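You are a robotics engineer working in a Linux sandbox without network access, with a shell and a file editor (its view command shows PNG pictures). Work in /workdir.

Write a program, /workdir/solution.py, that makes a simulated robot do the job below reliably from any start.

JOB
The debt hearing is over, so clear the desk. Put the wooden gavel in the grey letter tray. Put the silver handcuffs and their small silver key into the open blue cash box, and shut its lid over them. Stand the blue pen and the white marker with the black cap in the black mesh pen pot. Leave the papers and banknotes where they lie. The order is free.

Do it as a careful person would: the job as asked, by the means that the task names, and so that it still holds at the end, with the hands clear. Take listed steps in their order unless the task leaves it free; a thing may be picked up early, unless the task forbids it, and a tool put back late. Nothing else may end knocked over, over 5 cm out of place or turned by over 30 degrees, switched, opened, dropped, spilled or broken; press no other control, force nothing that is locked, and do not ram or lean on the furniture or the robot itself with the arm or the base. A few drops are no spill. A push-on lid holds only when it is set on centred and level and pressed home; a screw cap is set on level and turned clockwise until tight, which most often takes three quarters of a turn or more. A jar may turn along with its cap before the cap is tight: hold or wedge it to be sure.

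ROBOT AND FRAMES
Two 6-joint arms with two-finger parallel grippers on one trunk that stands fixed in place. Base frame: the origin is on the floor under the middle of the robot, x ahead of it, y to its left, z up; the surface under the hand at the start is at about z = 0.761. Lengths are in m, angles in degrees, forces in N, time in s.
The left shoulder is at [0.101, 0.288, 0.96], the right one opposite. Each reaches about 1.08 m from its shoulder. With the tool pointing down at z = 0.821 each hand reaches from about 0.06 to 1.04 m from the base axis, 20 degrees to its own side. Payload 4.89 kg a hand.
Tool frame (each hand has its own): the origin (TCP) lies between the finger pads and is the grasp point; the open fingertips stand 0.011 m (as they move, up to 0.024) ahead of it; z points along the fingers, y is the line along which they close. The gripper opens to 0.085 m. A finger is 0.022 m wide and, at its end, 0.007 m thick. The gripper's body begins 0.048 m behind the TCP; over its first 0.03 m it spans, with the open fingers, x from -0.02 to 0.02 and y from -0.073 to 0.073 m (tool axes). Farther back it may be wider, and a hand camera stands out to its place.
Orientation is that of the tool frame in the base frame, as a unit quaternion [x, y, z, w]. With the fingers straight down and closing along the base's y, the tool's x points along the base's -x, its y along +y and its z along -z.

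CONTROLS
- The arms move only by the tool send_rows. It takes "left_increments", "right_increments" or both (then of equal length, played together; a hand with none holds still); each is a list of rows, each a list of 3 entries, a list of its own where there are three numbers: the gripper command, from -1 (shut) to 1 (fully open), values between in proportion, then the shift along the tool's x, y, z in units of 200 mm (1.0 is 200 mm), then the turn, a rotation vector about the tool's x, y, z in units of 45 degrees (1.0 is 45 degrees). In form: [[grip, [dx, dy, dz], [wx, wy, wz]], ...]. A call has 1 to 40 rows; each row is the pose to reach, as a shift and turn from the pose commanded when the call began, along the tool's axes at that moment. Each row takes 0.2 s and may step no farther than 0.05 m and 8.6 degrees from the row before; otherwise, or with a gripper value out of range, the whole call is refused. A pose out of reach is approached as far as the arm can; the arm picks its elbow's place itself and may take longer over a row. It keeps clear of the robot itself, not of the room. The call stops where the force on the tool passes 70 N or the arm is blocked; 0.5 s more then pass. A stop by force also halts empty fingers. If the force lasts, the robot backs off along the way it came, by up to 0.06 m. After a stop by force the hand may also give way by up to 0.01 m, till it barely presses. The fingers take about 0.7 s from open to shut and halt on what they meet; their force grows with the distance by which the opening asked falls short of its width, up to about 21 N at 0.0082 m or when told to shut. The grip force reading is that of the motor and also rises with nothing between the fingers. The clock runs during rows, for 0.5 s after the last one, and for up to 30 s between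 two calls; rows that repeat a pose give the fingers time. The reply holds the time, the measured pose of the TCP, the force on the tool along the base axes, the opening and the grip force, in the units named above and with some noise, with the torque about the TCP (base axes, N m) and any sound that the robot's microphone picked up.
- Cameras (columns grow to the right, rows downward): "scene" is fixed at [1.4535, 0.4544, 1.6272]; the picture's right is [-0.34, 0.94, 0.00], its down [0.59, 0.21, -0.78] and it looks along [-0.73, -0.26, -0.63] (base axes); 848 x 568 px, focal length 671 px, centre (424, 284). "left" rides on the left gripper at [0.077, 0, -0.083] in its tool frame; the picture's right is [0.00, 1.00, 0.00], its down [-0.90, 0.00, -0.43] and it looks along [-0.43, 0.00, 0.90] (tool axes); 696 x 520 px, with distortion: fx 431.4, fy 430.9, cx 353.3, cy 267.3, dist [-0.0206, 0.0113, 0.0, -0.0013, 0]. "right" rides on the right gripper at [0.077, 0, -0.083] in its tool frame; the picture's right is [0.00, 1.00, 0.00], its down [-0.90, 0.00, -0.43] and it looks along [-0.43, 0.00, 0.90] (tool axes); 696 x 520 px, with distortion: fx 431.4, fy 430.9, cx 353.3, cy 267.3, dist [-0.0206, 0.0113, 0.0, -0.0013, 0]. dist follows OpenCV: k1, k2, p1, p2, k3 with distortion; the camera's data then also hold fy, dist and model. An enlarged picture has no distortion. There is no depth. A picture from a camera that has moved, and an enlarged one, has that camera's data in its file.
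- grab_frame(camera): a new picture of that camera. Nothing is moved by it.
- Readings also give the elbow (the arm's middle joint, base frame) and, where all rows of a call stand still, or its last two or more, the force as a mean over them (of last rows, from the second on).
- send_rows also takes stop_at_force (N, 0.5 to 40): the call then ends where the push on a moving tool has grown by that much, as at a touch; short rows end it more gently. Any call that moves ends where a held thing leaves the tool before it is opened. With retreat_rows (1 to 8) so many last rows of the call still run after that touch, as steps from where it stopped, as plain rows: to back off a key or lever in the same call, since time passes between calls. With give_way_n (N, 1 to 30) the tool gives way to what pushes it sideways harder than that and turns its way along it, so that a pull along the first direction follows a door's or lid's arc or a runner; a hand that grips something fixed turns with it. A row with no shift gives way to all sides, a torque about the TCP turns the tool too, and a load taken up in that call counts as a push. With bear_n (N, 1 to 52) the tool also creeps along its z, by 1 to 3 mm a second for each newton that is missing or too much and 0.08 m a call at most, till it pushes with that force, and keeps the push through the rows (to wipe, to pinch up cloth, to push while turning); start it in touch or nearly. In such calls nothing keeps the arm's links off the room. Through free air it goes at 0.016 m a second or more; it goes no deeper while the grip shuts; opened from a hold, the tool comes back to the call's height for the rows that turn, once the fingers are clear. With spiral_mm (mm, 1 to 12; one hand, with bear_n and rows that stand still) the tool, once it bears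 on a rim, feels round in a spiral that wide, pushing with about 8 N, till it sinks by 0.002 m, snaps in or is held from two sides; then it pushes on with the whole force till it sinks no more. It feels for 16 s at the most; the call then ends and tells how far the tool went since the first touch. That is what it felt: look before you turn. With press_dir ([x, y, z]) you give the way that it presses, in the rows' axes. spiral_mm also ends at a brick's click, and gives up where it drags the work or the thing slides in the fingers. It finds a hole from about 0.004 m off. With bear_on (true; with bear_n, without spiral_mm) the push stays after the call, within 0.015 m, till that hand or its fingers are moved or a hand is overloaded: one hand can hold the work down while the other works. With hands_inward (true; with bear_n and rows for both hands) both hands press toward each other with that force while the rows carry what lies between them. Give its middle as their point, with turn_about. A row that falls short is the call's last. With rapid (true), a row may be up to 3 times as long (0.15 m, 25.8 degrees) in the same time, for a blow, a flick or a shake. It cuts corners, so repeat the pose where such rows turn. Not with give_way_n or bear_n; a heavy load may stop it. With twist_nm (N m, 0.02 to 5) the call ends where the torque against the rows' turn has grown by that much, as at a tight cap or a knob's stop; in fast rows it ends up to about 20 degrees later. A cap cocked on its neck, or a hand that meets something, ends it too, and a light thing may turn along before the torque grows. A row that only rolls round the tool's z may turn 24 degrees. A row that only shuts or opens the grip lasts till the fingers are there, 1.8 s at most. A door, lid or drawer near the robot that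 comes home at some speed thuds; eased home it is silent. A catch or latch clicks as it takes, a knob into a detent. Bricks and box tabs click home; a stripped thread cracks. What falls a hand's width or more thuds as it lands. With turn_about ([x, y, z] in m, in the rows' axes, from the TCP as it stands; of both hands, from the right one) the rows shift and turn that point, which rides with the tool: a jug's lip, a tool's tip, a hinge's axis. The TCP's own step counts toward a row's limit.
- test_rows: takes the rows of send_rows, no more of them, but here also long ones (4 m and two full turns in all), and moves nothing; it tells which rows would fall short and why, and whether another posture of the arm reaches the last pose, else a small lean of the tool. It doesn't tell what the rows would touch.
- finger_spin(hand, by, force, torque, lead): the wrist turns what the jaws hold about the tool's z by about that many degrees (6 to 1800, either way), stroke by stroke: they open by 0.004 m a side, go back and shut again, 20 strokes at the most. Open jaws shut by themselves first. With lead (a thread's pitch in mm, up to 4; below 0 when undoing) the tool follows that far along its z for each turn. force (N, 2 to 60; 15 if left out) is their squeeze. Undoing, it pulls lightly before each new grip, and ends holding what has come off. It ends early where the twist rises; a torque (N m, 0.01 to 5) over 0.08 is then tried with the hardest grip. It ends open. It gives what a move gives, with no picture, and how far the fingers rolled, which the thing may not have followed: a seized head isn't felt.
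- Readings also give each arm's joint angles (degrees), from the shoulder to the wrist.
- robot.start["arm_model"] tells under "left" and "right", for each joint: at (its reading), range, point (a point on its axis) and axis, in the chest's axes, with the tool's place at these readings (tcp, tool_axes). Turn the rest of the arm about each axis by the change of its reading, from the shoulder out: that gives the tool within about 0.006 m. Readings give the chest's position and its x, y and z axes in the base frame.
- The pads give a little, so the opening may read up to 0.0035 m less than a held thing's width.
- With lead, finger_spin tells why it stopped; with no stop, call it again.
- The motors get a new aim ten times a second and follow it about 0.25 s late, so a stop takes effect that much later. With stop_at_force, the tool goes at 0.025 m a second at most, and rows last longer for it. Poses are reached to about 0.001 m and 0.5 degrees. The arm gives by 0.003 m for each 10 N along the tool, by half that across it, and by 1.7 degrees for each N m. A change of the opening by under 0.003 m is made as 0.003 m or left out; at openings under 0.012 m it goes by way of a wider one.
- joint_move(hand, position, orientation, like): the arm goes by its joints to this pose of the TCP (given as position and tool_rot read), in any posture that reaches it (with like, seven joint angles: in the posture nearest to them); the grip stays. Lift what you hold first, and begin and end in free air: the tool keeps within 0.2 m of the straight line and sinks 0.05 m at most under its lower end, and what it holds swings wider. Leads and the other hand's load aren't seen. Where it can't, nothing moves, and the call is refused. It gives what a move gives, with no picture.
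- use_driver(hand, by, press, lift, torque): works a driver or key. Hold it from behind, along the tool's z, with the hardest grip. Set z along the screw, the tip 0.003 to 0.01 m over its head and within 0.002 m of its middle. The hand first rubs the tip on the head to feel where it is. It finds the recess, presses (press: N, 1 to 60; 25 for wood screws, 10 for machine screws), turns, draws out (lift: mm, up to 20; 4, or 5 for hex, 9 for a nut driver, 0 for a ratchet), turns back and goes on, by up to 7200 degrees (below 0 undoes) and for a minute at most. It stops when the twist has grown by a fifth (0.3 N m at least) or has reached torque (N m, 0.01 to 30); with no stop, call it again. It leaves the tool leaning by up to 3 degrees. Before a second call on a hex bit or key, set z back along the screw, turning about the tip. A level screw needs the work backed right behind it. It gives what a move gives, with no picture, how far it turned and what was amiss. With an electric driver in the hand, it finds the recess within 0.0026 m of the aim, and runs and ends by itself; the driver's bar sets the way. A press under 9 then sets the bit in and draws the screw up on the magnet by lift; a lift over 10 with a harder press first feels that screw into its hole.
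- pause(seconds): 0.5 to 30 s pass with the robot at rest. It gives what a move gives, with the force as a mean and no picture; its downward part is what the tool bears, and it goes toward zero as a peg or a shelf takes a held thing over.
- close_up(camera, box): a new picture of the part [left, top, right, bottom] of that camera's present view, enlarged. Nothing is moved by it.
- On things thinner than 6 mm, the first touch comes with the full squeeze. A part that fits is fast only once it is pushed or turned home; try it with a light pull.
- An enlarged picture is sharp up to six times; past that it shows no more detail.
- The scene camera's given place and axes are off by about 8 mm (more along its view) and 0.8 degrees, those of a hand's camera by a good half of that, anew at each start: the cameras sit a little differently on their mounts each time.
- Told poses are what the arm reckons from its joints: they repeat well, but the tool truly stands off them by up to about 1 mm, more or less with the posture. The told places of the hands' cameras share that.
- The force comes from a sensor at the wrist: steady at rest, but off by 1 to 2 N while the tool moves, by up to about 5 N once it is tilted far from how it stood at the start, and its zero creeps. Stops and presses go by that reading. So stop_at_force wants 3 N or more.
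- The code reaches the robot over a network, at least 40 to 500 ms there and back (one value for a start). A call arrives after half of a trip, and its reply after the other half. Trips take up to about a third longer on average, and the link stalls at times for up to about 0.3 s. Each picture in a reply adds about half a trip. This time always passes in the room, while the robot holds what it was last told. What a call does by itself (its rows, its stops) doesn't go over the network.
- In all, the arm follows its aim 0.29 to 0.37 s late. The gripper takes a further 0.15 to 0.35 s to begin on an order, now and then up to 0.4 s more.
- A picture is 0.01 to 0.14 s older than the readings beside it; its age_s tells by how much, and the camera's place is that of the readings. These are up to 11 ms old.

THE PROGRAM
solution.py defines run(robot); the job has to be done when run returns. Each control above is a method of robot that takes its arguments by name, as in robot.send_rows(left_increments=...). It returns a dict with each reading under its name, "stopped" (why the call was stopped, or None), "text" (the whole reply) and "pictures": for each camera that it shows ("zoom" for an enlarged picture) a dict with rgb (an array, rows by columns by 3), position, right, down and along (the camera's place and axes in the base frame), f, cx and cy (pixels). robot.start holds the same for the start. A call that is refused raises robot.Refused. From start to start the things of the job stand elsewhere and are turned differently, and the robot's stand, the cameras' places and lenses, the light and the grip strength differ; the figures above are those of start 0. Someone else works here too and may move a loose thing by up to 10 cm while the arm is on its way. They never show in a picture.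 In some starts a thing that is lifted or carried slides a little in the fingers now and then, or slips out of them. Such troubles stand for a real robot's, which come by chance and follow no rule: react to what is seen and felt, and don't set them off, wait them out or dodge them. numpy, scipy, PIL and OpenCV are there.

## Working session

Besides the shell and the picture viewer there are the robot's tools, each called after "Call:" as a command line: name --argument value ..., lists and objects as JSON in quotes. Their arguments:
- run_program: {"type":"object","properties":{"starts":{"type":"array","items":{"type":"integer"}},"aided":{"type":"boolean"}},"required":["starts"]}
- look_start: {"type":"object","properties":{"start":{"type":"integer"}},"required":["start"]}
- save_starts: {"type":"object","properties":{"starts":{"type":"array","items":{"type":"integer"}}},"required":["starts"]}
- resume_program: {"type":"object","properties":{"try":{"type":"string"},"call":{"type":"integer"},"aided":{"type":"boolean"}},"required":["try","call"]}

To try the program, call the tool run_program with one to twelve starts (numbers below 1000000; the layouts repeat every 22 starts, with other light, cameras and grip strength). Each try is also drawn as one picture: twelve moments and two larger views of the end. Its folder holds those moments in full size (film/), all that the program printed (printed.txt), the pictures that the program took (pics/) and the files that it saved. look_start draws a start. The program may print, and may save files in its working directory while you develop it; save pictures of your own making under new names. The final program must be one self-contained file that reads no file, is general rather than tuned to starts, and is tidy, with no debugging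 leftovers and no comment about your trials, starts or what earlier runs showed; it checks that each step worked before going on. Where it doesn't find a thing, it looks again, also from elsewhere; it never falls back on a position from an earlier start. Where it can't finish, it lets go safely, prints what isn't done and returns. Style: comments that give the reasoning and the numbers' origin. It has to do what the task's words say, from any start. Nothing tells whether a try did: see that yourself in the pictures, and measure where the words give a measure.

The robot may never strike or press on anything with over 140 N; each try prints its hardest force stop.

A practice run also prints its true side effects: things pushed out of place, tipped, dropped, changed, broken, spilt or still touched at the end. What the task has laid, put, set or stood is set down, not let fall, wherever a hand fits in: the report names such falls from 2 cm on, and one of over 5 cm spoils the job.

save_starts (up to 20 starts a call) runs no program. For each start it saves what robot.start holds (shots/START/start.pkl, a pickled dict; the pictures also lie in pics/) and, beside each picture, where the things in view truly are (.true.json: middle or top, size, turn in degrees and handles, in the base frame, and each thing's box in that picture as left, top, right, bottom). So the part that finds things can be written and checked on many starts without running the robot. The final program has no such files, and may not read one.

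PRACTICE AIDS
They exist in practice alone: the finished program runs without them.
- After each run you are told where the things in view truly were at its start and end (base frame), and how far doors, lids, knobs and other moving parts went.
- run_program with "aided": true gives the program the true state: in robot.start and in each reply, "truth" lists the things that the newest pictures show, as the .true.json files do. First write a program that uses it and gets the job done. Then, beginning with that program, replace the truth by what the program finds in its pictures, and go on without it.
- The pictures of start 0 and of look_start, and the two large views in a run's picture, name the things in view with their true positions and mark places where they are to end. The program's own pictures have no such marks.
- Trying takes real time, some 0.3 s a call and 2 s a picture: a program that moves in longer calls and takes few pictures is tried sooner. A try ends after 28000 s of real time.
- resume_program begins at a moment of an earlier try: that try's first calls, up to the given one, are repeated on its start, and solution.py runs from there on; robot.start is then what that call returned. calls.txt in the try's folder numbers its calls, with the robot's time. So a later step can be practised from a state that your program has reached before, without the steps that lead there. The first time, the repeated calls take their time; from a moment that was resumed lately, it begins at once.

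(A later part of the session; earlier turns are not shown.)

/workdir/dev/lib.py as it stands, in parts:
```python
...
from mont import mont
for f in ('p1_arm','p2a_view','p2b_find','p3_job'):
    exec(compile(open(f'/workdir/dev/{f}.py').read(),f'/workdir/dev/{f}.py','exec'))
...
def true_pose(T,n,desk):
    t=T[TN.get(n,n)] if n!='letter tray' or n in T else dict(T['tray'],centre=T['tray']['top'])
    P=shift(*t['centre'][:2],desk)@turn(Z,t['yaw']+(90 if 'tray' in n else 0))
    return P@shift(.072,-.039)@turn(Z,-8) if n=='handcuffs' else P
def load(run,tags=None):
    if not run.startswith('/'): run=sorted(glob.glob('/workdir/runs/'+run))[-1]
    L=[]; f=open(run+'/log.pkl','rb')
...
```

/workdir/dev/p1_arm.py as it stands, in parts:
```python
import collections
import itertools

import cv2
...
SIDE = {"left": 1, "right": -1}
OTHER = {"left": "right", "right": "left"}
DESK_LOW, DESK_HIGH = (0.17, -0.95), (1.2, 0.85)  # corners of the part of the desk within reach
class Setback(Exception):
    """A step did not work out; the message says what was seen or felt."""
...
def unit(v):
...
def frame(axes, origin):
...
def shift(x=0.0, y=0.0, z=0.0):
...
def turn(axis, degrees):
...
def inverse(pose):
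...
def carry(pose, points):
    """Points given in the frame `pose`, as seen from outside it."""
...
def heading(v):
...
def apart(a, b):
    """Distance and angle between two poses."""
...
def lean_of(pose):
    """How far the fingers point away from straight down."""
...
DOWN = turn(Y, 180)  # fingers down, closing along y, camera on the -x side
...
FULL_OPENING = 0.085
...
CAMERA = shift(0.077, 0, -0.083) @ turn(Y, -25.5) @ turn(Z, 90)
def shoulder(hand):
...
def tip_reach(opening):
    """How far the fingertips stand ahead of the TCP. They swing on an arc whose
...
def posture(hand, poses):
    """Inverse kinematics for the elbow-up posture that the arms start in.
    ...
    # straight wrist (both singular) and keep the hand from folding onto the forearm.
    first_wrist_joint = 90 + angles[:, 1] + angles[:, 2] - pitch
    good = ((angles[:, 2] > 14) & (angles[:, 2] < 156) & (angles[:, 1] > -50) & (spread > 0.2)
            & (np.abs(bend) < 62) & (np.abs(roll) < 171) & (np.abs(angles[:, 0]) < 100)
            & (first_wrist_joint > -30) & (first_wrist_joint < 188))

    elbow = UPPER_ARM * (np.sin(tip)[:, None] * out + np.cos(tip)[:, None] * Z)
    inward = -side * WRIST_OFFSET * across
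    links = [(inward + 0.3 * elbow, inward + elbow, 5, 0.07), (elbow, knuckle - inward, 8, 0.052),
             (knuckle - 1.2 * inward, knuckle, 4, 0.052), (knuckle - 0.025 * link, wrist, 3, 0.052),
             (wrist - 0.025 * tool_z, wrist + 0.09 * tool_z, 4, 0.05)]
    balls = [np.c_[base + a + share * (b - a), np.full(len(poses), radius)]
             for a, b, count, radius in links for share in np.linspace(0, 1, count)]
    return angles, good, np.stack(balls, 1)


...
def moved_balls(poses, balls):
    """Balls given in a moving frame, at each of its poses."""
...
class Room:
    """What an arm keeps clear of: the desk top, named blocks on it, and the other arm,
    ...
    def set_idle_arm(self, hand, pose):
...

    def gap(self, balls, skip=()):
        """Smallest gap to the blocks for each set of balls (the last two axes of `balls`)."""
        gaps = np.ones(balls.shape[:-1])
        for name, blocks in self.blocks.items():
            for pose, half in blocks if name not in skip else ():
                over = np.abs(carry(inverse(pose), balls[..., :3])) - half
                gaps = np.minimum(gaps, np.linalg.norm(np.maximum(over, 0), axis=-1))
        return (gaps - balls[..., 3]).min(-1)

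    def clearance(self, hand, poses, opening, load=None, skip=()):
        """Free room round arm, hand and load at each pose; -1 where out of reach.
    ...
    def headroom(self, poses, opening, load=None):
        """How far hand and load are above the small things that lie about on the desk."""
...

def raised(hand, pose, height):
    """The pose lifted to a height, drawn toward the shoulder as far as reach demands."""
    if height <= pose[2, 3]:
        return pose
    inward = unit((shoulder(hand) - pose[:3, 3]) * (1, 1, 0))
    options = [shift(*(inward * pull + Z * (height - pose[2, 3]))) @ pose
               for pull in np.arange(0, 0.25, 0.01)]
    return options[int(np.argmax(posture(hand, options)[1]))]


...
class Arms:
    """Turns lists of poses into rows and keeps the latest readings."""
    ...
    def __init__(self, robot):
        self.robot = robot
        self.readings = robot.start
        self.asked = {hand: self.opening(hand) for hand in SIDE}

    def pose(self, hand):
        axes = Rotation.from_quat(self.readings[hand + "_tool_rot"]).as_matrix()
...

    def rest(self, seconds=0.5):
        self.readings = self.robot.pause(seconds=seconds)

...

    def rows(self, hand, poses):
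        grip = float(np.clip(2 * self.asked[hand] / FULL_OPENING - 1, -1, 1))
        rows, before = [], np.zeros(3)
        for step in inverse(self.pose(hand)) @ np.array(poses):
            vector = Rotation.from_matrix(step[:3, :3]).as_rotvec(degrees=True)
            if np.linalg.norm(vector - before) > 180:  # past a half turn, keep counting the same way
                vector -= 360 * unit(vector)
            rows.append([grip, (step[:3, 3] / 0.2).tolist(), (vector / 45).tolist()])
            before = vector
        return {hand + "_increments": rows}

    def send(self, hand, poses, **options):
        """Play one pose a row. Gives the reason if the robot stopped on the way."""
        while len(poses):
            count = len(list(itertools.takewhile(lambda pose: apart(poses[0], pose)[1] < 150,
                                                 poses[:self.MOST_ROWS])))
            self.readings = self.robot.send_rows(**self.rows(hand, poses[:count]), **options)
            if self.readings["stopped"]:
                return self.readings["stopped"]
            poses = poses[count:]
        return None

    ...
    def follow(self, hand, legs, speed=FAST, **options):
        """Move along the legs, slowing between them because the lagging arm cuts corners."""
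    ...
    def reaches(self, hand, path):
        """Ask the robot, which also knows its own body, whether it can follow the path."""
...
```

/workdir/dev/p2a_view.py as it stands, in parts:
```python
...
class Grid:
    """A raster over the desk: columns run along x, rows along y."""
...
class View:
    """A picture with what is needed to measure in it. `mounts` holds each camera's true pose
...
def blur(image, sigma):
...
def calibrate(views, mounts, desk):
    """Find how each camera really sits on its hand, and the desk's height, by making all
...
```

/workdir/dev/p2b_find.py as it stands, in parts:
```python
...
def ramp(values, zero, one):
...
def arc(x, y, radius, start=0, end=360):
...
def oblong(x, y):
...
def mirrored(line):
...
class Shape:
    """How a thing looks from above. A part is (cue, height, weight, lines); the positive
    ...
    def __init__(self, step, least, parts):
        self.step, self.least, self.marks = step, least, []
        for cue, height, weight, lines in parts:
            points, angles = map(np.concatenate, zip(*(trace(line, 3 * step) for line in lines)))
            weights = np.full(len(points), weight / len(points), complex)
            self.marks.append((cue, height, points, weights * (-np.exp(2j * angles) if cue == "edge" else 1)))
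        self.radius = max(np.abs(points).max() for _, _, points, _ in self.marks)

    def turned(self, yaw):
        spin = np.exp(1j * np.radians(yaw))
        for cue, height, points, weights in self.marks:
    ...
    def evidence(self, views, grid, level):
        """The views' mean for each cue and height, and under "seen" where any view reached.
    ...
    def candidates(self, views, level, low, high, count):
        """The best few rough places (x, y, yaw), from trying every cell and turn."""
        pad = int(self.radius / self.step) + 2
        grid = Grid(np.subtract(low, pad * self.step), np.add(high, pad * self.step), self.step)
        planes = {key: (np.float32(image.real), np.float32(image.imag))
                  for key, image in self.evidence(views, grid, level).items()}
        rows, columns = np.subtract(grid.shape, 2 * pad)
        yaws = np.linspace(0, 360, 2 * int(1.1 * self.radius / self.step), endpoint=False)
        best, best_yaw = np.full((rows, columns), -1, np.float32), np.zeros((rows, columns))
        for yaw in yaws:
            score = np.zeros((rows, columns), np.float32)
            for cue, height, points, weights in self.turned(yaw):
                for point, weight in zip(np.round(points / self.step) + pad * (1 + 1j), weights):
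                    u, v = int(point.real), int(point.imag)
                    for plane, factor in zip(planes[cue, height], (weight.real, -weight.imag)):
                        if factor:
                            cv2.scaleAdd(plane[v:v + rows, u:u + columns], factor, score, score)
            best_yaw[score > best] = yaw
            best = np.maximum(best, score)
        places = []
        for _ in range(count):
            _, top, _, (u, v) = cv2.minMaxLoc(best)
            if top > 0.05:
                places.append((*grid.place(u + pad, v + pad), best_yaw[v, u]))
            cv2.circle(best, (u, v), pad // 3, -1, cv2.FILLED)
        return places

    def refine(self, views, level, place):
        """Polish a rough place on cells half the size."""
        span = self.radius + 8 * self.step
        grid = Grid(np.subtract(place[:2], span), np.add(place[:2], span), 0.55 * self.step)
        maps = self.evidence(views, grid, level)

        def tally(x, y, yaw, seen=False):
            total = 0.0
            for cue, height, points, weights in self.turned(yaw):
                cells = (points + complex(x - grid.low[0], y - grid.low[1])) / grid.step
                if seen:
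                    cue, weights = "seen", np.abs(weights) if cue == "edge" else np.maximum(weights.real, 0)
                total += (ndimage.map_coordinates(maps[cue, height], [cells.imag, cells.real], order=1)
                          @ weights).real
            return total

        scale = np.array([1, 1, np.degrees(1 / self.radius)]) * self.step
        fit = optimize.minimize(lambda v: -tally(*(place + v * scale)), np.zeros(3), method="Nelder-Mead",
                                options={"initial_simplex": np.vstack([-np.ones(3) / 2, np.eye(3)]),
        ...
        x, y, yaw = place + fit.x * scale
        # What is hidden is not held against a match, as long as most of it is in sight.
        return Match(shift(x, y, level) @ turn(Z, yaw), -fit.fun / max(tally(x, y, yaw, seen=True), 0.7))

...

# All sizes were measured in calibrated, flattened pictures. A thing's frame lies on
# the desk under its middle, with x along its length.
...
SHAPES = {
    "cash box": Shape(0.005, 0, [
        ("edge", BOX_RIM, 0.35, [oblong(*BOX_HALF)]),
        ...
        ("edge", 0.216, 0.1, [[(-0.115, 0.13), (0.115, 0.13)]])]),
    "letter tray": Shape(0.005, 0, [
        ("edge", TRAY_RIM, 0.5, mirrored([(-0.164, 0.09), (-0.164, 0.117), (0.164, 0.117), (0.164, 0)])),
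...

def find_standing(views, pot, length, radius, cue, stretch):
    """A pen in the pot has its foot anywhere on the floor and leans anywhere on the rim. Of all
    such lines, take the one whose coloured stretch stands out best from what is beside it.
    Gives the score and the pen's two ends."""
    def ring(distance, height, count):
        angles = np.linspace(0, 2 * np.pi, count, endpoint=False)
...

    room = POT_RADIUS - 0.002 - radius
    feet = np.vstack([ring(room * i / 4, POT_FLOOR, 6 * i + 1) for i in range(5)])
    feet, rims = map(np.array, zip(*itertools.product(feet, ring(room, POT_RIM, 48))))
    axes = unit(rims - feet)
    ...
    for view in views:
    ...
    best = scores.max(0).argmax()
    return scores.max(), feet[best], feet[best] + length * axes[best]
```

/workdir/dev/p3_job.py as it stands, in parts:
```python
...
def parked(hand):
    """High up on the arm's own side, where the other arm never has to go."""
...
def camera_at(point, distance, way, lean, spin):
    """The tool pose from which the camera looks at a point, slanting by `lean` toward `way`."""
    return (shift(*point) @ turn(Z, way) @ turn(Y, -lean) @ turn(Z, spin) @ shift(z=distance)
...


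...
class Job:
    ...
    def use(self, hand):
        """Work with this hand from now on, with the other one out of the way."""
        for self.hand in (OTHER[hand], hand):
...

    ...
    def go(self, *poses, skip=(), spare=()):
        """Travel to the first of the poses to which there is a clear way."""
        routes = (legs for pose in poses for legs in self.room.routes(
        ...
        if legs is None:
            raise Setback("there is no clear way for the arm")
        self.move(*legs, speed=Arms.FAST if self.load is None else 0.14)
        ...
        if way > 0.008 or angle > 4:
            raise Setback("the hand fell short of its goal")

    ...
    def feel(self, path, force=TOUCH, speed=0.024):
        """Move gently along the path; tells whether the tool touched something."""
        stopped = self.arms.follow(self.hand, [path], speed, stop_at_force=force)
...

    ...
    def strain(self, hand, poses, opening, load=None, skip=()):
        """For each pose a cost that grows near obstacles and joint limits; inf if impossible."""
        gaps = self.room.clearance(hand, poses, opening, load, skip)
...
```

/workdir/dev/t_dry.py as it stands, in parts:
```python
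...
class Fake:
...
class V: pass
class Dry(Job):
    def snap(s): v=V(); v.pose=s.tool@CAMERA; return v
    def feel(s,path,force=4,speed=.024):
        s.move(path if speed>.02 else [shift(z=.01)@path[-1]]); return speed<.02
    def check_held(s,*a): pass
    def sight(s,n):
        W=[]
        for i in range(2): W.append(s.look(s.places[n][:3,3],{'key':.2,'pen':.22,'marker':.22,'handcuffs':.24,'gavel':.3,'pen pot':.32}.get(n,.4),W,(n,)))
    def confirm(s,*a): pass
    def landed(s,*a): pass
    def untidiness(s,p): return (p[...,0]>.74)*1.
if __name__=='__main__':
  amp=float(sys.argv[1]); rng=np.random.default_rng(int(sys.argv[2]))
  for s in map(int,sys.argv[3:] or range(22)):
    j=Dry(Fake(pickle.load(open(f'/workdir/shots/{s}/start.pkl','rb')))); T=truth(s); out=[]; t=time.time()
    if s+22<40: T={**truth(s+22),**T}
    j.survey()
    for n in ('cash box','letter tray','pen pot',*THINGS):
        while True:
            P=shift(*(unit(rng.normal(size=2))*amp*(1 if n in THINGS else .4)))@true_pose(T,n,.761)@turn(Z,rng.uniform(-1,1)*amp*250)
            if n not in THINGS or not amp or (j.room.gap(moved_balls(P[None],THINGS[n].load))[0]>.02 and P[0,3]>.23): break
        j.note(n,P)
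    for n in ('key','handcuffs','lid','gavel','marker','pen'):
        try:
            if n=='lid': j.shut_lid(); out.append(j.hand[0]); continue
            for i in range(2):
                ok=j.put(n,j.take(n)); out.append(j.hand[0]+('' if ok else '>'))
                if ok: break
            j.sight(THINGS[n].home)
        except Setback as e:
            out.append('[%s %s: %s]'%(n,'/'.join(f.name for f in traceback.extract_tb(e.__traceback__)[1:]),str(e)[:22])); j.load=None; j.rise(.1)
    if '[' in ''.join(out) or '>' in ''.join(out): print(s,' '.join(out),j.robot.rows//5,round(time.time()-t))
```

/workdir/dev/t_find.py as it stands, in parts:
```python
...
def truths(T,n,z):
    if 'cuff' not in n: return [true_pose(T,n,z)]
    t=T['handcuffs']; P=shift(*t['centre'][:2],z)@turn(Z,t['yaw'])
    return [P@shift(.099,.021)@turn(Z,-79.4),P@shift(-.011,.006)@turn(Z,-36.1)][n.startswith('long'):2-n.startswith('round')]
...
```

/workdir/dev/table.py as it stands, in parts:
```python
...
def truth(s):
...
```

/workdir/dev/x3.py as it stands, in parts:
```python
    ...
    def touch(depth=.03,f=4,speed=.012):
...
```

```bash
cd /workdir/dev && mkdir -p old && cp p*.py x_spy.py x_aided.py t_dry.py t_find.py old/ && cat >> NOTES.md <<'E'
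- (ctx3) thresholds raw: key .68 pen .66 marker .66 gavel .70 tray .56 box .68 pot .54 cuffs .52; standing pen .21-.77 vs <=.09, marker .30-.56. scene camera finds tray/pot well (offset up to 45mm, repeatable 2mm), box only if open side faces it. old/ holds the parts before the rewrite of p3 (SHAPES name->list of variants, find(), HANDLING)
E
python - <<'E'
s=open('p1_arm.py').read()
s=s.replace('''    links = [(inward + 0.3 * elbow, inward + elbow, 5, 0.07), (elbow, knuckle - inward, 8, 0.052),
             (knuckle - 1.2 * inward, knuckle, 4, 0.052), (knuckle - 0.025 * link, wrist, 3, 0.052),
             (wrist - 0.025 * tool_z, wrist + 0.09 * tool_z, 4, 0.05)]''','''    links = [(inward, inward, 1, 0.08),  # the shoulder's housing, which swings out over the desk
             (inward + 0.2 * elbow, inward + elbow, 6, 0.07),
             (elbow, knuckle - inward, 8, 0.052),
             (knuckle - 1.2 * inward, knuckle, 4, 0.052),
             (knuckle - 0.025 * link, wrist, 3, 0.052),
             (wrist - 0.025 * tool_z, wrist + 0.09 * tool_z, 4, 0.05)]''')
a=s.index('def raised('); b=s.index('# ---',a)
s=s[:a]+'''def within_reach(hand, pose):
    """The pose drawn toward the shoulder as far as reach demands."""
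    inward = unit((shoulder(hand) - pose[:3, 3]) * (1, 1, 0))
    options = [shift(*(inward * pull)) @ pose for pull in np.arange(0, 0.25, 0.01)]
    return options[int(np.argmax(posture(hand, options)[1]))]


def raised(hand, pose, height):
    return pose if height <= pose[2, 3] else within_reach(hand, shift(z=height - pose[2, 3]) @ pose)


'''+s[b:]
s=s.replace('''    def gap(self, balls, skip=()):''','''    def parking(self, hand):
        """High up and swung out to the arm's own side, as far as the open lid lets its shoulder."""
        poses = [shift(*shoulder(hand)) @ turn(Z, way * SIDE[hand]) @ shift(0.39, 0, 0.34 - way / 700) @ DOWN
                 for way in range(3, 74, 10)]
        free = np.cumprod(self.gap(posture(hand, poses[1:])[2]) > 0.03).sum()
        return poses[free if "lid" in self.blocks else 0]

    def gap(self, balls, skip=()):''')
s=s.replace('''        self.asked = {hand: self.opening(hand) for hand in SIDE}
''','''        self.asked = {hand: self.opening(hand) for hand in SIDE}
        self.clicks = 0
''')
s=s.replace('''            if self.readings["stopped"]:''','''            self.clicks += "click" in str(self.readings.get("heard"))
            if self.readings["stopped"]:''')
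a=s.index('    def rest('); b=s.index('    def rows(')
s=s[:a]+s[b:]
open('p1_arm.py','w').write(s)

s=open('p2b_find.py').read()
s=s.replace('''        self.radius = max(np.abs(points).max() for _, _, points, _ in self.marks)
''','''        self.radius = max(np.abs(points).max() for _, _, points, _ in self.marks)
        # From this far a hand's camera has the whole thing in view, with the fingers well above it.
        self.view_distance = 0.18 + max(self.radius, *(1.2 * part[1] for part in parts))
''')
a=s.index('        return Match(shift(x, y, level)'); b=s.index('def find_standing')
s=s[:a]+'''        return shift(x, y, level) @ turn(Z, yaw), -fit.fun / max(tally(x, y, yaw, seen=True), 0.7) / self.least


# All sizes were measured in calibrated, flattened pictures, and the floors by touch.
# A thing's frame lies on the desk under its middle, with x along its length.
BOX_HALF, BOX_RIM, BOX_TOP = (0.125, 0.084), 0.053, 0.082
HINGE, LID_REACH, LID_THICKNESS, LID_OPEN = shift(0, 0.086, 0.054), 0.173, 0.028, 105.0
TRAY_HALF, TRAY_RIM = (0.165, 0.1175), 0.065
POT_RADIUS, POT_RIM = 0.04, 0.098
FLOOR = 0.004  # of all three containers
GAVEL_HEAD = -0.119  # x of the head's middle; the handle ends at 0.141
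KEY_RING = 0.012  # x of the middle of the key's ring
CHAIN = 0.07  # from eye to eye, with 4 mm of slack

# colour: the cue that the barrel shows between the two x of `stretch`.
Pen = collections.namedtuple("Pen", "length radius colour stretch")
PENS = {"pen": Pen(0.142, 0.005, "blue", (-0.06, 0.022)), "marker": Pen(0.135, 0.009, "white", (-0.056, 0.018))}


class Cuff:
    """One of the two cuffs, lying on its face 1 or -1. The figures are mm about the middle of
    its ring, with the chain's eye on the x axis. `cheek` is the circle (x, y, radius) that
    the outer edge of the ring's thick, fixed half follows; the other half is the thin bow."""

    def __init__(self, face, eye, cheek, outer, inner):
        scale = np.array([1, face, 1]) / 1000
        self.face, self.eye, self.cheek = face, eye / 1000, cheek * scale
        self.outlines = [outer * scale[:2], inner * scale[:2]]
        self.length = self.eye - self.outlines[0][:, 0].min()


CUFFS = [Cuff(face, *figures) for figures in (
    (49, (-2, -5, 29),
     [(40, -11), (25, -14), (20, -23), (13, -30), (5, -33), (-4, -34), (-13, -31), (-21, -26), (-26, -18),
      (-30, -9), (-30, 4), (-24, 16), (-17, 24), (-9, 28), (0, 31), (9, 30), (17, 27), (24, 19), (42, 16), (40, -11)],
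     [(-23, 2), (-23, -9), (-20, -18), (-13, -23), (-6, -25), (3, -25), (11, -21), (18, -14), (22, -4),
      (21, 18), (14, 24), (5, 27), (-4, 25), (-12, 22), (-19, 15), (-23, 2)]),
    (59, (-5, 6, 34),
     [(51, -6), (31, -10), (20, -18), (8, -25), (-3, -28), (-14, -26), (-24, -21), (-31, -13), (-35, -3),
      (-34, 6), (-21, 17), (-10, 24), (0, 27), (11, 25), (28, 18), (52, 15), (51, -6)],
     [(-29, 3), (-28, -7), (-22, -15), (-12, -20), (-3, -22), (8, -19), (18, -13), (24, -5), (24, 13),
      (16, 17), (6, 19), (-5, 19), (-16, 14), (-29, 3)])) for face in (1, -1)]


def handle_height(x, upright):
    """The gavel's handle slopes down from the head, which stands on a face or lies on its side."""
    return np.interp(x, (GAVEL_HEAD, 0.125), (0.0365 if upright else 0.023, 0.011))


def gavel_shape(upright):
    if upright:
        parts = [("edge", 0.066, 0.15, [arc(GAVEL_HEAD + 0.003, 0, 0.02)]),
                 ("brass", 0.033, 0.1, [arc(GAVEL_HEAD, 0, 0.021)])]
    else:
        parts = [("edge", 0.026, 0.15, [np.add(oblong(0.022, 0.033), (GAVEL_HEAD, 0))]),
                 ("brass", 0.04, 0.1, [[(GAVEL_HEAD - 0.015, 0), (GAVEL_HEAD + 0.015, 0)]])]
    outline = [(-0.095, 0.005), (-0.04, 0.005), (0.04, 0.008), (0.125, 0.011)]
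    for start, end, edge, dark in zip(outline, outline[1:], (0.15, 0.2, 0.15), (0.05, 0.1, 0.1)):
        height = handle_height((start[0] + end[0]) / 2, upright)
        parts += [("edge", height, edge, mirrored([start, end])), ("dark", height, dark, [[(start[0], 0), (end[0], 0)]])]
    parts.append(("dark", handle_height(0, upright), -0.15, mirrored([(-0.07, 0.015), (0.04, 0.017)])))
    return Shape(0.003, 0.69, parts)


# For each thing, one shape for each way that it can lie. Each least score is about
# midway between what the thing itself and what the desk's other things score.
SHAPES = {
    "cash box": [Shape(0.005, 0.68, [
        ("edge", BOX_RIM, 0.35, [oblong(*BOX_HALF)]),
        ("blue", BOX_RIM, 0.3, [oblong(0.118, 0.077)]),
        ("blue", BOX_RIM, -0.2, [oblong(0.137, 0.096)[:4]]),
        # The open lid leans back behind the +y side.
        ("blue", 0.14, 0.1, [[(-0.115, 0.12), (0.115, 0.12)]]),
        ("blue", 0.216, 0.15, [[(-0.115, 0.142), (0.115, 0.142)]]),
        ("edge", 0.216, 0.1, [[(-0.115, 0.13), (0.115, 0.13)]])])],
    "letter tray": [Shape(0.005, 0.56, [
        ("edge", TRAY_RIM, 0.5, mirrored([(-0.164, 0.09), (-0.164, 0.117), (0.164, 0.117), (0.164, 0)])),
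        ("edge", 0.02, 0.1, [[(-0.163, -0.08), (-0.163, 0.08)]]),  # the low front
        ("grey", 0.02, 0.4, [oblong(0.145, 0.095), oblong(0.08, 0.04)]),
        ("grey", 0.02, -0.3, [oblong(0.2, 0.15)])])],
    "pen pot": [Shape(0.0025, 0.53, [
        ("edge", POT_RIM - 0.001, 0.55, [arc(0, 0, 0.0392)]),
        ("edge", FLOOR, 0.3, [arc(0, 0, 0.039)]),
        ("grey", FLOOR, 0.15, [arc(0, 0, 0.027)])])],
    "gavel": [gavel_shape(upright) for upright in (True, False)],
    "key": [Shape(0.001, 0.68, [
        ("wire", 0.002, 0.6, [arc(KEY_RING, 0, 0.0072)]),
        ("wire", 0.002, 0.4, [[(-0.02, 0), (0.004, 0)]]),
        ("wire", 0.002, -0.4, mirrored([(-0.015, 0.005), (0.002, 0.005)])),
        ("wire", 0.002, -0.15, [[(-0.03, 0), (-0.023, 0)]]),
        ("wire", 0.002, -0.25, [arc(KEY_RING, 0, 0.0025)]),
        ("wire", 0.002, -0.4, [arc(KEY_RING, 0, 0.012, -150, 150)])])],
    "handcuffs": [Shape(0.0015, 0.52, [("edge", 0.006, 1, cuff.outlines)]) for cuff in CUFFS],
    "pen": [Shape(0.002, 0.66, [
        ("edge", 0.005, 0.4, mirrored([(-0.06, 0.005), (0.055, 0.005), (0.068, 0.002)])),
        ("blue", 0.005, 0.6, [[(-0.061, 0), (0.023, 0)]]),
        ("blue", 0.005, -0.3, [[(0.024, 0), (0.054, 0)], [(-0.074, 0), (-0.062, 0)]]),
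        ("blue", 0.005, -0.5, mirrored([(-0.06, 0.011), (0.02, 0.011)])),
        ("wood", 0.005, -0.2, [[(0.025, 0), (0.06, 0)]])])],
    "marker": [Shape(0.0025, 0.66, [
        ("edge", 0.009, 0.25, mirrored([(-0.067, 0.008), (0.02, 0.008), (0.065, 0.009)])),
        ("edge", 0.015, 0.2, [[(x, y - 0.001), (x, y)] for x in (-0.058, 0.02) for y in (-0.003, 0.004)]),
        ("white", 0.012, 0.35, mirrored([(-0.056, 0.004), (0.017, 0.004)])),
        ("black", 0.012, 0.2, mirrored([(0.023, 0.004), (0.055, 0.004)])),
        ("white", 0.009, -0.1, mirrored([(-0.056, 0.015), (0.015, 0.015)])),
        ("white", 0.012, -0.15, [[(-0.066, 0), (-0.06, 0)]])])],
}

BARE_DESK = Shape(0.004, 1, [("edge", 0, -1, [oblong(0.04, 0.04)]), ("wood", 0, 1, [oblong(0.04, 0.04)])])

# score: from 1 on, the match counts. form: which of the thing's shapes it is.
Match = collections.namedtuple("Match", "pose score form")


def find(name, views, level, near=None, within=0.14):
    """Matches for a thing, best first, on the whole desk or round a point."""
    low, high = (DESK_LOW, DESK_HIGH) if near is None else (near[:2] - within, near[:2] + within)
    matches = [Match(*shape.refine(views, level, place), form) for form, shape in enumerate(SHAPES[name])
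               for place in shape.candidates(views, level, low, high, 5)]
    return sorted(matches, key=lambda match: -match.score)


def with_other_cuff(matches):
    """The best match of a cuff and, if it shows, that of the other one at the chain's far end."""
    def eye(match):
        return carry(match.pose, CUFFS[match.form].eye * X)

    first = matches[0]
    others = [match for match in matches if match.form // 2 != first.form // 2 and match.score > 0.85
              and 0.012 < np.linalg.norm(eye(match) - eye(first)) < CHAIN + 0.015
              and apart(match.pose, first.pose)[0] > 0.02]
    return [first, *others[:1]]


'''+s[b:]
s=s.replace('''def find_standing(views, pot, length, radius, cue, stretch):''','''def find_standing(name, views, pot):''')
s=s.replace('''    Gives the score and the pen's two ends."""
''','''    Gives the pen's pose, or None if no line stands out."""
    length, radius, cue, stretch = PENS[name]

''')
s=s.replace("POT_FLOOR, 6 * i + 1","FLOOR, 6 * i + 1").replace('''    feet, rims = map(np.array, zip(*itertools.product(feet, ring(room, POT_RIM, 48))))''','''    rims = np.vstack([ring(room * share, POT_RIM, 48) for share in (0.85, 1)])
    feet, rims = map(np.array, zip(*itertools.product(feet, rims)))''')
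s=s.replace('''    return scores.max(), feet[best], feet[best] + length * axes[best]
''','''    attitude = turn(Z, heading(axes[best])) @ turn(Y, -np.degrees(np.arcsin(axes[best, 2])))
    pose = shift(*feet[best]) @ attitude @ shift(length / 2, 0, -radius)
    return Match(pose, scores.max() / 0.2, 0)  # without the pen no line gets past 0.1
''').replace("\n    Gives the pen's pose, or None if no line stands out.","")
s=s.replace('''        """Polish a rough place on cells half the size."""
''','''        """Polish a rough place on cells half the size. Gives the pose and its score over `least`."""
''').replace("places.append((*grid.place(u + pad, v + pad), best_yaw[v, u]))","places.append(np.r_[grid.place(u + pad, v + pad), best_yaw[v, u]])")
open('p2b_find.py','w').write(s)
E
cat > p3a_handling.py <<'E'


# ---------------------------------------------------------------------------
# How each thing is taken and where it is set down
# ---------------------------------------------------------------------------

HOMES = {"gavel": "letter tray", "key": "cash box", "handcuffs": "cash box", "pen": "pen pot", "marker": "pen pot"}
CONTAINERS = ("cash box", "letter tray", "pen pot")

# pose: the tool in the thing's frame. opening: the fingers' gap on the way down.
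# width: what the gap reads when the thing is held.
Grip = collections.namedtuple("Grip", "pose opening width cost")
# way: the thing's poses, in the container's frame, from outside it down to where it rests.
Berth = collections.namedtuple("Berth", "way cost")
# load: balls round the carried thing, in its own frame. laying: its way down onto the bare desk.
Handling = collections.namedtuple("Handling", "load grips berths laying", defaults=[[shift(z=0.08), np.eye(4)]])

FINGER_HALF_WIDTH = 0.011
HOVER = 0.045  # from here the camera sees the gripping place just past the fingertips
FLIPS = (0, 180)  # the camera may be on either side
LID_GAP = 0.07  # between the fingers, with 2 cm to spare on each side of the lid


def pinch(x, pitch, flip, opening=0.01):
    """A grip across a thing's length with the fingers' lowest corner on the desk at x,
    and the hand leaning toward +x by `pitch`."""
    return (shift(x) @ turn(Y, pitch) @ shift(-np.sign(pitch) * FINGER_HALF_WIDTH) @ turn(Z, flip)
            @ DOWN @ shift(z=-tip_reach(opening)))


def key_handling():
    """The fingers ride up over the thin ring and bit, and are as wide as the bare shaft is
    long, so they take the shaft with one corner only. That hold is under 2 mm deep; the key
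    is therefore brought over the box's wall as low as can be."""
    grips = [Grip(pinch(x, pitch, flip), 0.02, 0.0036, abs(pitch) / 60)
             for x, pitch in ((-0.003, 22), (-0.005, 38), (-0.01, -24), (-0.008, -38)) for flip in FLIPS]
    walls = [shift(x, -BOX_HALF[1]) @ turn(Z, 90) for x in (-0.06, 0, 0.06)]
    walls += [shift(0, -0.02) @ turn(Z, end) @ shift(-BOX_HALF[0]) for end in FLIPS]
    berths = []
    for wall, yaw in itertools.product(walls, range(0, 360, 30)):
        inside = 0.008 + max(0.021 * abs(np.cos(np.radians(yaw))), 0.012)
        steps = [(-0.05, BOX_RIM + 0.005), (inside, BOX_RIM + 0.005), (0.055, 0.025), (0.055, FLOOR)]
        berths.append(Berth([wall @ shift(x, 0, z) @ turn(Z, yaw) for x, z in steps], 0))
    return Handling(np.array([(x, 0, 0.009, 0.009) for x in (-0.012, 0.012)]), grips, berths)


def chain_arc(cuff):
    """Where the chain's upper end goes, in a cuff's frame, to raise that cuff about its far
    rim with the chain plumb. Any other way drags it, and with it the papers that it lies on."""
    return [(cuff.eye + cuff.length * (np.cos(angle) - 1), 0, CHAIN + cuff.length * np.sin(angle))
            for angle in np.radians([0, 30, 55, 75, 90])]


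def cuff_handling(cuff, other):
    """One cuff is taken by its cheek, with a finger inside the ring and well away from the
    release lever. It stays level; the other one hangs below its eye and is laid down first."""
    grips = []
    for along, pitch, flip in itertools.product((-18, 0, 18, 34), (0, -12, 12, -24, 24), FLIPS):
        wall = (shift(*cuff.cheek[:2]) @ turn(Z, cuff.face * (along - 90))
                @ shift(cuff.cheek[2] - 0.006) @ turn(Z, 90))
        grips.append(Grip(wall @ pinch(np.sign(pitch) * 0.008, pitch, flip), 0.025, 0.011,
                          abs(along - 10) / 40 + (pitch / 16) ** 2))

    def laying(middle, yaw, landing):
        """From where the hanging cuff lands to the held one's rest, as poses of the held one."""
        rest = shift(middle) @ turn(Z, yaw)
        eyes = carry(shift(landing + other.length - other.eye), chain_arc(other)[::-1])
        return [shift(*eye) @ turn(Z, yaw) @ shift(-cuff.eye) for eye in eyes] + [shift(z=0.025) @ rest, rest]

    berths = []
    for end, yaw in itertools.product(FLIPS, range(-90, 91, 30)):
        way = [shift(0, -0.005, FLOOR) @ turn(Z, end) @ pose for pose in laying(0.062, yaw, -0.078)]
        above = shift(z=BOX_RIM + 0.014) @ way[0]
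        berths += [Berth([shift(*outward) @ above, above, *way], abs(yaw) / 120)
                   for outward in (-0.13 * Y, carry(turn(Z, end), -0.1 * X))]
    load = [(0, 0, 0.034, 0.034), (cuff.eye, 0, -0.05, 0.015), (cuff.eye, 0, 0.03 - CHAIN - other.length, 0.035)]
    way = laying(0, 0, -0.17)
    return Handling(np.array(load), grips, berths, [shift(z=0.07) @ way[0], *way])


def gavel_handling(upright):
    """Taken by the sloping handle, just before or behind its bead, where it balances; the
    fingertips pass its axis by 12 mm. It lies so far out that the hand has to lean.
    Along the tray's diagonal it has 3 cm to spare on every side."""
    slope = heading((0.1, handle_height(0, upright) - handle_height(0.1, upright)))
    rolls = [roll for roll in (0, -14, 14, -28, 28, -40, 40) if upright or abs(roll) < 20]
    grips = [Grip(shift(x, 0, handle_height(x, upright)) @ turn(Y, slope) @ turn(X, roll) @ turn(Y, pitch - slope)
                  @ turn(Z, flip) @ DOWN @ shift(z=(0.012 if upright else 0.007) - tip_reach(0.01)),
                  0.036, 0.012, (pitch ** 2 + 2 * roll ** 2) / 2000)
             for x, pitch in ((-0.034, -20), (-0.034, 0), (-0.071, 10), (-0.071, 25), (-0.071, 40))
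             for roll in rolls for flip in FLIPS]
    berths = [Berth([shift(z=z) @ turn(Z, yaw + end) for z in (TRAY_RIM + 0.025, FLOOR)], (28 - abs(yaw)) / 20)
              for yaw in (-28, -14, 0, 14, 28) for end in FLIPS]
    handle = [(x, 0, handle_height(x, upright), 0.012) for x in np.linspace(-0.08, 0.13, 9)]
    return Handling(np.array([(GAVEL_HEAD, 0, 0.035, 0.036), *handle]), grips, berths)


def pen_handling(length, radius):
    """Taken near one end with the fingers slanting toward the other, the foot, so that the
    hand leans only moderately when the pen stands. It is set down already leaning, as it
    will stay, and its foot passes the rim near the middle of the pot."""
    grips = [Grip(turn(Z, end) @ pinch(0.026 - length / 2, -pitch, flip), 2 * radius + 0.014, 2 * radius,
                  abs(pitch - 28) / 40) for end in FLIPS for pitch in (15, 28, 42) for flip in FLIPS]
    berths = []
    for way, lean, aside in itertools.product(range(0, 360, 30), (8, 18), (-0.016, 0, 0.016)):
        attitude = turn(Y, 90 - lean) @ shift(-length / 2, 0, -radius)
        foot = np.tan(np.radians(lean)) * (POT_RIM - FLOOR) / 2
        feet = [(0, aside / 2, POT_RIM + 0.04), (0, aside / 2, POT_RIM - 0.005),
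                (foot / 3, aside, 0.7 * POT_RIM), (foot, aside, FLOOR)]
        berths.append(Berth([turn(Z, way) @ shift(*place) @ attitude for place in feet],
                            (18 - lean) / 40 + abs(aside) * 20))
    load = np.linspace((radius - length / 2, 0, radius, radius), (length / 2 - radius, 0, radius, radius), 12)
    return Handling(load, grips, berths)


# As in SHAPES, one entry for each way that a thing can lie.
HANDLING = {"gavel": [gavel_handling(upright) for upright in (True, False)],
            "key": [key_handling()],
            "handcuffs": [cuff_handling(cuff, other) for cuff, other in zip(CUFFS, CUFFS[::-1])],
            **{name: [pen_handling(pen.length, pen.radius)] for name, pen in PENS.items()}}


def blocks_of(name, pose):
    """The room that a thing takes up, unless it is as low as the desk's other clutter."""
    def block(place, half_x, half_y, height):
        return pose @ place @ shift(z=height / 2), np.array([half_x, half_y, height / 2])

    def walls(half_x, half_y, height):
        return [wall for side in (-1, 1) for wall in (block(shift(side * half_x), 0.002, half_y, height),
                                                      block(shift(0, side * half_y), half_x, 0.002, height))]

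    if name == "cash box":
        lid = HINGE @ turn(X, -LID_OPEN) @ shift(0, -LID_REACH / 2)
        return {name: walls(*BOX_HALF, BOX_RIM), "lid": [block(lid, BOX_HALF[0], LID_REACH / 2, LID_THICKNESS)]}
    if name == "shut lid":
        return {"lid": [block(np.eye(4), *BOX_HALF, BOX_TOP)]}
    if name == "letter tray":
        return {name: walls(*TRAY_HALF, TRAY_RIM)}
    if name == "pen pot":
        return {name: [block(turn(Z, yaw) @ shift(POT_RADIUS - 0.002), 0.002, 0.016, POT_RIM)
                       for yaw in range(0, 360, 45)]}
    if name == "gavel":
        return {name: [block(shift(GAVEL_HEAD), 0.023, 0.033, 0.07), block(shift(0.02), 0.12, 0.01, 0.035)]}
    if name in PENS:
        length, radius = PENS[name][:2]
        return {name: [block(np.eye(4), length / 2, radius, 2 * radius)]}
    return {}


def lid_path(box, along, tilt, slant, flip):
    """Tool poses that shut the lid with the open fingers astride its front edge.

    First the hand swings with the lid. Past upright the lid sinks onto the lower finger;
    from there the hand keeps its tilt and lets it down until that finger just clears the rim,
    and then draws the finger out, so that the lid slides down it.
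    """
    path = []
    for angle in np.linspace(LID_OPEN, 8, 25):
        edge = carry(box @ HINGE @ turn(X, -angle), (along, -LID_REACH, 0))
        axes = (box @ turn(X, min(90 - angle, tilt)))[:3, :3]
        # The edge's distance from the lower finger, and from that finger's tip.
        play = np.interp(angle, (60, LID_OPEN), (0, (LID_GAP - LID_THICKNESS) / 2))
        depth = np.interp(angle, (10, 60), (0.015, 0.024))
        path.append(frame(axes, edge) @ shift(0, LID_GAP / 2 - play, -depth) @ pinch(0, slant, flip, LID_GAP))
    return [path[0] @ shift(z=-0.05), *path, shift(*(-0.03 * box[:3, 1])) @ path[-1]]
E
cat > p3b_job.py <<'E'


# ---------------------------------------------------------------------------
# Moving one hand at a time
# ---------------------------------------------------------------------------

def cheapest(options, complaint):
    """The option, a tuple that begins with its cost, that costs least."""
    best = min(options, key=lambda option: option[0], default=[np.inf])
    if not np.isfinite(best[0]):
        raise Setback(complaint)
    return best


class Mover:
    TOUCH = 4.0  # N; just above the force sensor's wander in motion

    def __init__(self, robot):
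        self.robot, self.arms = robot, Arms(robot)
        self.room = Room(0.761)  # the desk's height as told, until it is measured
        self.hand = "left"
        self.load = None  # balls round what the hand holds, in the tool frame

    @property
    def tool(self):
        return self.arms.pose(self.hand)

    @property
    def opening(self):
        return self.arms.opening(self.hand)

    def switch_to(self, hand):
        self.hand = hand
        self.room.set_idle_arm(OTHER[hand], self.arms.pose(OTHER[hand]))

    def park(self, hand):
        self.switch_to(hand)
        if apart(self.tool, self.room.parking(hand))[0] > 0.02:
            self.go(self.room.parking(hand))

    def use(self, hand):
        """Work with this hand from now on, with the other one out of the way."""
        self.park(OTHER[hand])
        self.switch_to(hand)

    def each_hand(self, hands=SIDE):
        """For planning: each hand in turn, as if the other one were parked."""
        for hand in hands:
            self.room.set_idle_arm(OTHER[hand], self.room.parking(OTHER[hand]))
            yield hand
        self.switch_to(self.hand)

    def strain(self, hand, poses, opening, load=None, skip=()):
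        """For each pose a cost that grows near obstacles and joint limits; inf if impossible."""
        gaps = self.room.clearance(hand, poses, opening, load, skip)
        _, _, elbow, _, bend, roll = np.abs(posture(hand, poses)[0].T)
        cost = (3 * ramp(gaps, 0.035, 0) ** 2 + ramp(elbow, 40, 14) + ramp(elbow, 140, 156)
                + ramp(bend, 35, 62) + 0.5 * ramp(roll, 130, 171))
        return np.where(gaps > 0.002, cost, np.inf)

    def effort(self, poses):
        """A small cost for each pose that grows with how far the joints have to turn."""
        return np.abs(posture(self.hand, poses)[0] - posture(self.hand, self.tool)[0]).max(1) / 200

    def move(self, *legs, speed=0.05, **options):
        stopped = self.arms.follow(self.hand, legs, speed, **options)
        if stopped:
            raise Setback(stopped)

    def go(self, *poses, skip=(), spare=()):
        """Travel to the first of the poses to which there is a clear way."""
        routes = (legs for pose in poses
                  for legs in self.room.routes(self.hand, self.tool, pose, self.opening, self.load, skip, spare))
        legs = next((legs for legs in routes if self.arms.reaches(self.hand, np.concatenate(legs))), None)
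        if legs is None:
            raise Setback("there is no clear way for the arm")
        self.move(*legs, speed=Arms.FAST if self.load is None else 0.14)
        way, angle = apart(self.tool, legs[-1][-1])
        if way > 0.008 or angle > 4:
            raise Setback("the hand fell short of its goal")

    def feel(self, path, force=TOUCH, speed=0.024):
        """Move gently along the path; tells whether the tool touched something."""
        stopped = self.arms.follow(self.hand, [path], speed, stop_at_force=force)
        if stopped and "force" not in stopped:
            raise Setback(stopped)
        return bool(stopped)

    def rise(self, height):
        self.move([raised(self.hand, self.tool, self.tool[2, 3] + height)])

    def open_to(self, opening):
        if opening != self.arms.asked[self.hand]:
            self.arms.grip(self.hand, opening)


# ---------------------------------------------------------------------------
# Looking
# ---------------------------------------------------------------------------

def camera_at(point, distance, way, lean, spin):
    """The tool pose from which the camera looks at a point, slanting by `lean` toward `way`."""
    return (shift(*point) @ turn(Z, way) @ turn(Y, -lean) @ turn(Z, spin) @ shift(z=distance)
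            @ DOWN @ turn(Z, 90) @ inverse(CAMERA))


class Observer(Mover):
    # Views that together cover one arm's half of the desk: x, y, distance, way, lean, spin.
    SURVEY = [(0.40, 0.50, 0.52, 0, 0, 30), (0.42, 0.15, 0.52, -30, 0, 0), (0.55, -0.12, 0.5, -40, 20, 30),
              (0.88, 0.03, 0.44, -25, 22, 120), (0.78, 0.45, 0.48, 0, 10, 90)]
    HINT = 0.7  # a match that scores this much is worth a closer look

    def __init__(self, robot):
        super().__init__(robot)
        self.mounts = {camera: np.eye(4) for camera in (*SIDE, "scene")}
        self.overview = []
        self.looks = collections.defaultdict(list)  # for each thing, the views aimed at it so far
        self.matches = {}  # where each thing is; the handcuffs have a match for each cuff
        self.scene_errors = {}  # from each container's pose to where the scene camera puts it

    def place(self, name):
        return self.matches[name][0].pose

    def middle(self, name):
        return np.mean([match.pose[:3, 3] for match in self.matches[name]], 0)

    def note(self, name, *matches):
        self.matches[name] = matches
        self.room.blocks.update(blocks_of(name, matches[0].pose))

    def container_at(self, point):
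        for name, half in (("cash box", BOX_HALF), ("letter tray", TRAY_HALF)):
            if name in self.matches and (np.abs(carry(inverse(self.place(name)), point))[:2] < half).all():
                return name
        return None

    def level(self, name, point):
        """The height of what the thing would lie on at this point."""
        return self.room.desk + (FLOOR if name in HOMES and self.container_at(point) else 0)

    def snap(self, camera):
        picture = self.robot.grab_frame(camera=camera)["pictures"][camera]
        return View(camera, picture, self.mounts, self.opening)

    def survey(self):
        """Views of the whole desk. Each survey takes them from slightly other places."""
        views, offset = [], 0.04 * np.sin(np.array([1, 2]) * len(self.overview))
        for hand, side in SIDE.items():
            self.use(hand)
            self.open_to(0)  # shut fingers hide least
            for x, y, distance, way, lean, spin in self.SURVEY:
                point = (x + offset[0], side * (y + offset[1]), self.room.desk)
                with contextlib.suppress(Setback):
                    self.go(camera_at(point, distance, side * way, lean, side * spin))
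                    views.append(self.snap(hand))
        self.overview += views
        return views

    def get_bearings(self):
        """Calibrate the cameras, measure the desk's height and get a first place for each thing."""
        start = {camera: View(camera, picture, self.mounts, FULL_OPENING)
                 for camera, picture in self.robot.start["pictures"].items()}
        views = [start[hand] for hand in SIDE] + self.survey()
        self.room.desk = calibrate(views, self.mounts, self.room.desk)
        for name in SHAPES:
            for match in find(name, views, self.room.desk)[:1]:
                self.note(name, match)
        for name in CONTAINERS:
            if name not in self.matches or self.matches[name][0].score < 1:
                self.locate(name)
            for match in find(name, [start["scene"]], self.room.desk, self.middle(name), 0.05)[:1]:
                self.scene_errors[name] = match.pose @ inverse(self.place(name))

    def look(self, name, point, distance):
        """One more view of a point, from a side that the last ones did not have, so that
        the arm's shadow and the glare fall elsewhere. The point is put 10 degrees above the
        picture's middle, well clear of the fingers."""
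        ways = {hand: np.linalg.norm((point - shoulder(hand))[:2]) for hand in SIDE}
        self.use(self.hand if 0.35 < ways[self.hand] < 0.75 else min(ways, key=ways.get))
        aim = CAMERA @ turn(X, -10) @ inverse(CAMERA)
        poses = np.array([camera_at(point, distance * far, way, lean, spin - way) @ aim
                          for far in (1, 1.3, 1.7) for lean in (0, 18, 34)
                          for way in range(0, 360 if lean else 1, 45) for spin in range(0, 360, 30)])
        cameras = poses @ CAMERA
        eyes = cameras[:, :3, 3]
        sight_lines = np.dstack([np.linspace(point, eyes, 30, axis=1)[:, 2:], np.zeros((len(eyes), 28))])
        cost = (self.strain(self.hand, poses, self.opening) + self.effort(poses)
                + 9 * (self.room.clearance(self.hand, poses, self.opening) < 0.04)
                + 9 * (self.room.headroom(poses, 0) < 0)
                + 4 * ramp(self.room.gap(sight_lines, (name, *PENS)), 0.02, 0)
                + np.linalg.norm(eyes - point - distance * Z, axis=1) / distance)
        for view in self.looks[name][-3:]:
            cost += 2 * ramp(np.linalg.norm(eyes - view.pose[:3, 3], axis=1), 0.5 * distance, 0)
            cost += 0.6 * ramp(cameras[:, :3, 0] @ view.pose[:3, 0], 0.5, 1)
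        self.go(*(poses[i] for i in np.argsort(cost)[:12] if np.isfinite(cost[i])))
        self.open_to(0)
        self.looks[name].append(self.snap(self.hand))

    def sight(self, name, point):
        """Look closely round a point until two views from different sides agree on the thing."""
        distance = SHAPES[name][0].view_distance
        point = np.r_[point[:2], self.room.desk]
        self.look(name, point, distance)
        for _ in range(3):
            self.look(name, point, distance)
            matches = find(name, self.looks[name][-2:], self.level(name, point), point)
            if not matches or matches[0].score < 0.9:
                continue
            matches = with_other_cuff(matches) if name == "handcuffs" else matches[:1]
            aimed_at, point = point, np.mean([match.pose[:3, 3] for match in matches], 0)
            if matches[0].score >= 1 and np.linalg.norm(point - aimed_at) < distance / 5:
                self.note(name, *matches)
                return True
        return False

    def leads(self, name):
        """Where to look for a thing: where it last was, round there, and then anywhere."""
        def hints(matches):
            points = []
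            for match in matches:
                if match.score > self.HINT and all(apart(match.pose, shift(*point))[0] > 0.06 for point in points):
                    points.append(match.pose[:3, 3])
            return points[:3]

        if name in self.matches:
            last = np.r_[self.middle(name)[:2], self.room.desk]
            yield last
            for _ in range(2):
                self.look(name, last, 0.44)
            yield from hints(find(name, self.looks[name][-2:], self.room.desk, last, 0.32))
        yield from hints(find(name, self.survey(), self.room.desk))

    def locate(self, name):
        if not any(self.sight(name, point) for point in self.leads(name)):
            raise Setback(f"no sign of the {name} on the desk")

    def is_home(self, name):
        """Look for a thing, wherever it is, and tell whether it is in its container."""
        if name in PENS:
            self.locate("pen pot")
            match = find_standing(name, self.looks["pen pot"][-2:], self.place("pen pot"))
            if match.score >= 1 and np.linalg.norm(self.middle(name) - self.middle("pen pot")) < 0.2:
                self.note(name, match)
                return True
        self.locate(name)
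        ends = [carry(match.pose, HANDLING[name][match.form].load[end, :3])
                for match in self.matches[name] for end in (0, -1)]
        return all(self.container_at(point) == HOMES[name] for point in ends)

    def containers_moved(self):
        """A loaded hand's camera is half blind, so the scene camera tells whether someone has
        shifted a container. One that the arm merely hides is not seen anywhere else."""
        views, moved = [self.snap("scene")], False
        for name, error in self.scene_errors.items():
            expected = error @ self.place(name)
            score = score_at(name, self.matches[name][0]._replace(pose=expected), views)
            for match in find(name, views, self.room.desk, expected[:3, 3], 0.11)[:1]:
                if match.score > max(1.1, score + 0.3):
                    self.note(name, match._replace(pose=inverse(error) @ match.pose))
                    moved = True
        return moved

    def untidiness(self, points):
        """0 where the surveys saw nothing but bare wood within 4 cm, up to 1 elsewhere."""
        grid = Grid(DESK_LOW, DESK_HIGH, BARE_DESK.step)
        maps = BARE_DESK.evidence(self.overview, grid, self.room.desk)
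        untidy = blur(np.abs(maps["edge", 0]) + 0.3 * (1 - maps["wood", 0]), 2)
        untidy = cv2.dilate(untidy, np.ones((21, 21), np.uint8))
        cells = (points - grid.low) / grid.step
        return ndimage.map_coordinates(untidy, [cells[..., 1], cells[..., 0]], order=1, cval=1)


# ---------------------------------------------------------------------------
# The job
# ---------------------------------------------------------------------------

class Hold:
    """One way to take a thing as it lies."""

    def __init__(self, name, hand, match, grip):
        self.name, self.hand, self.match, self.grip = name, hand, match, grip
        self.handling = HANDLING[name][match.form]
        self.tool = match.pose @ grip.pose
        # A pen may go in either end first; its frame is turned so that +x is the foot.
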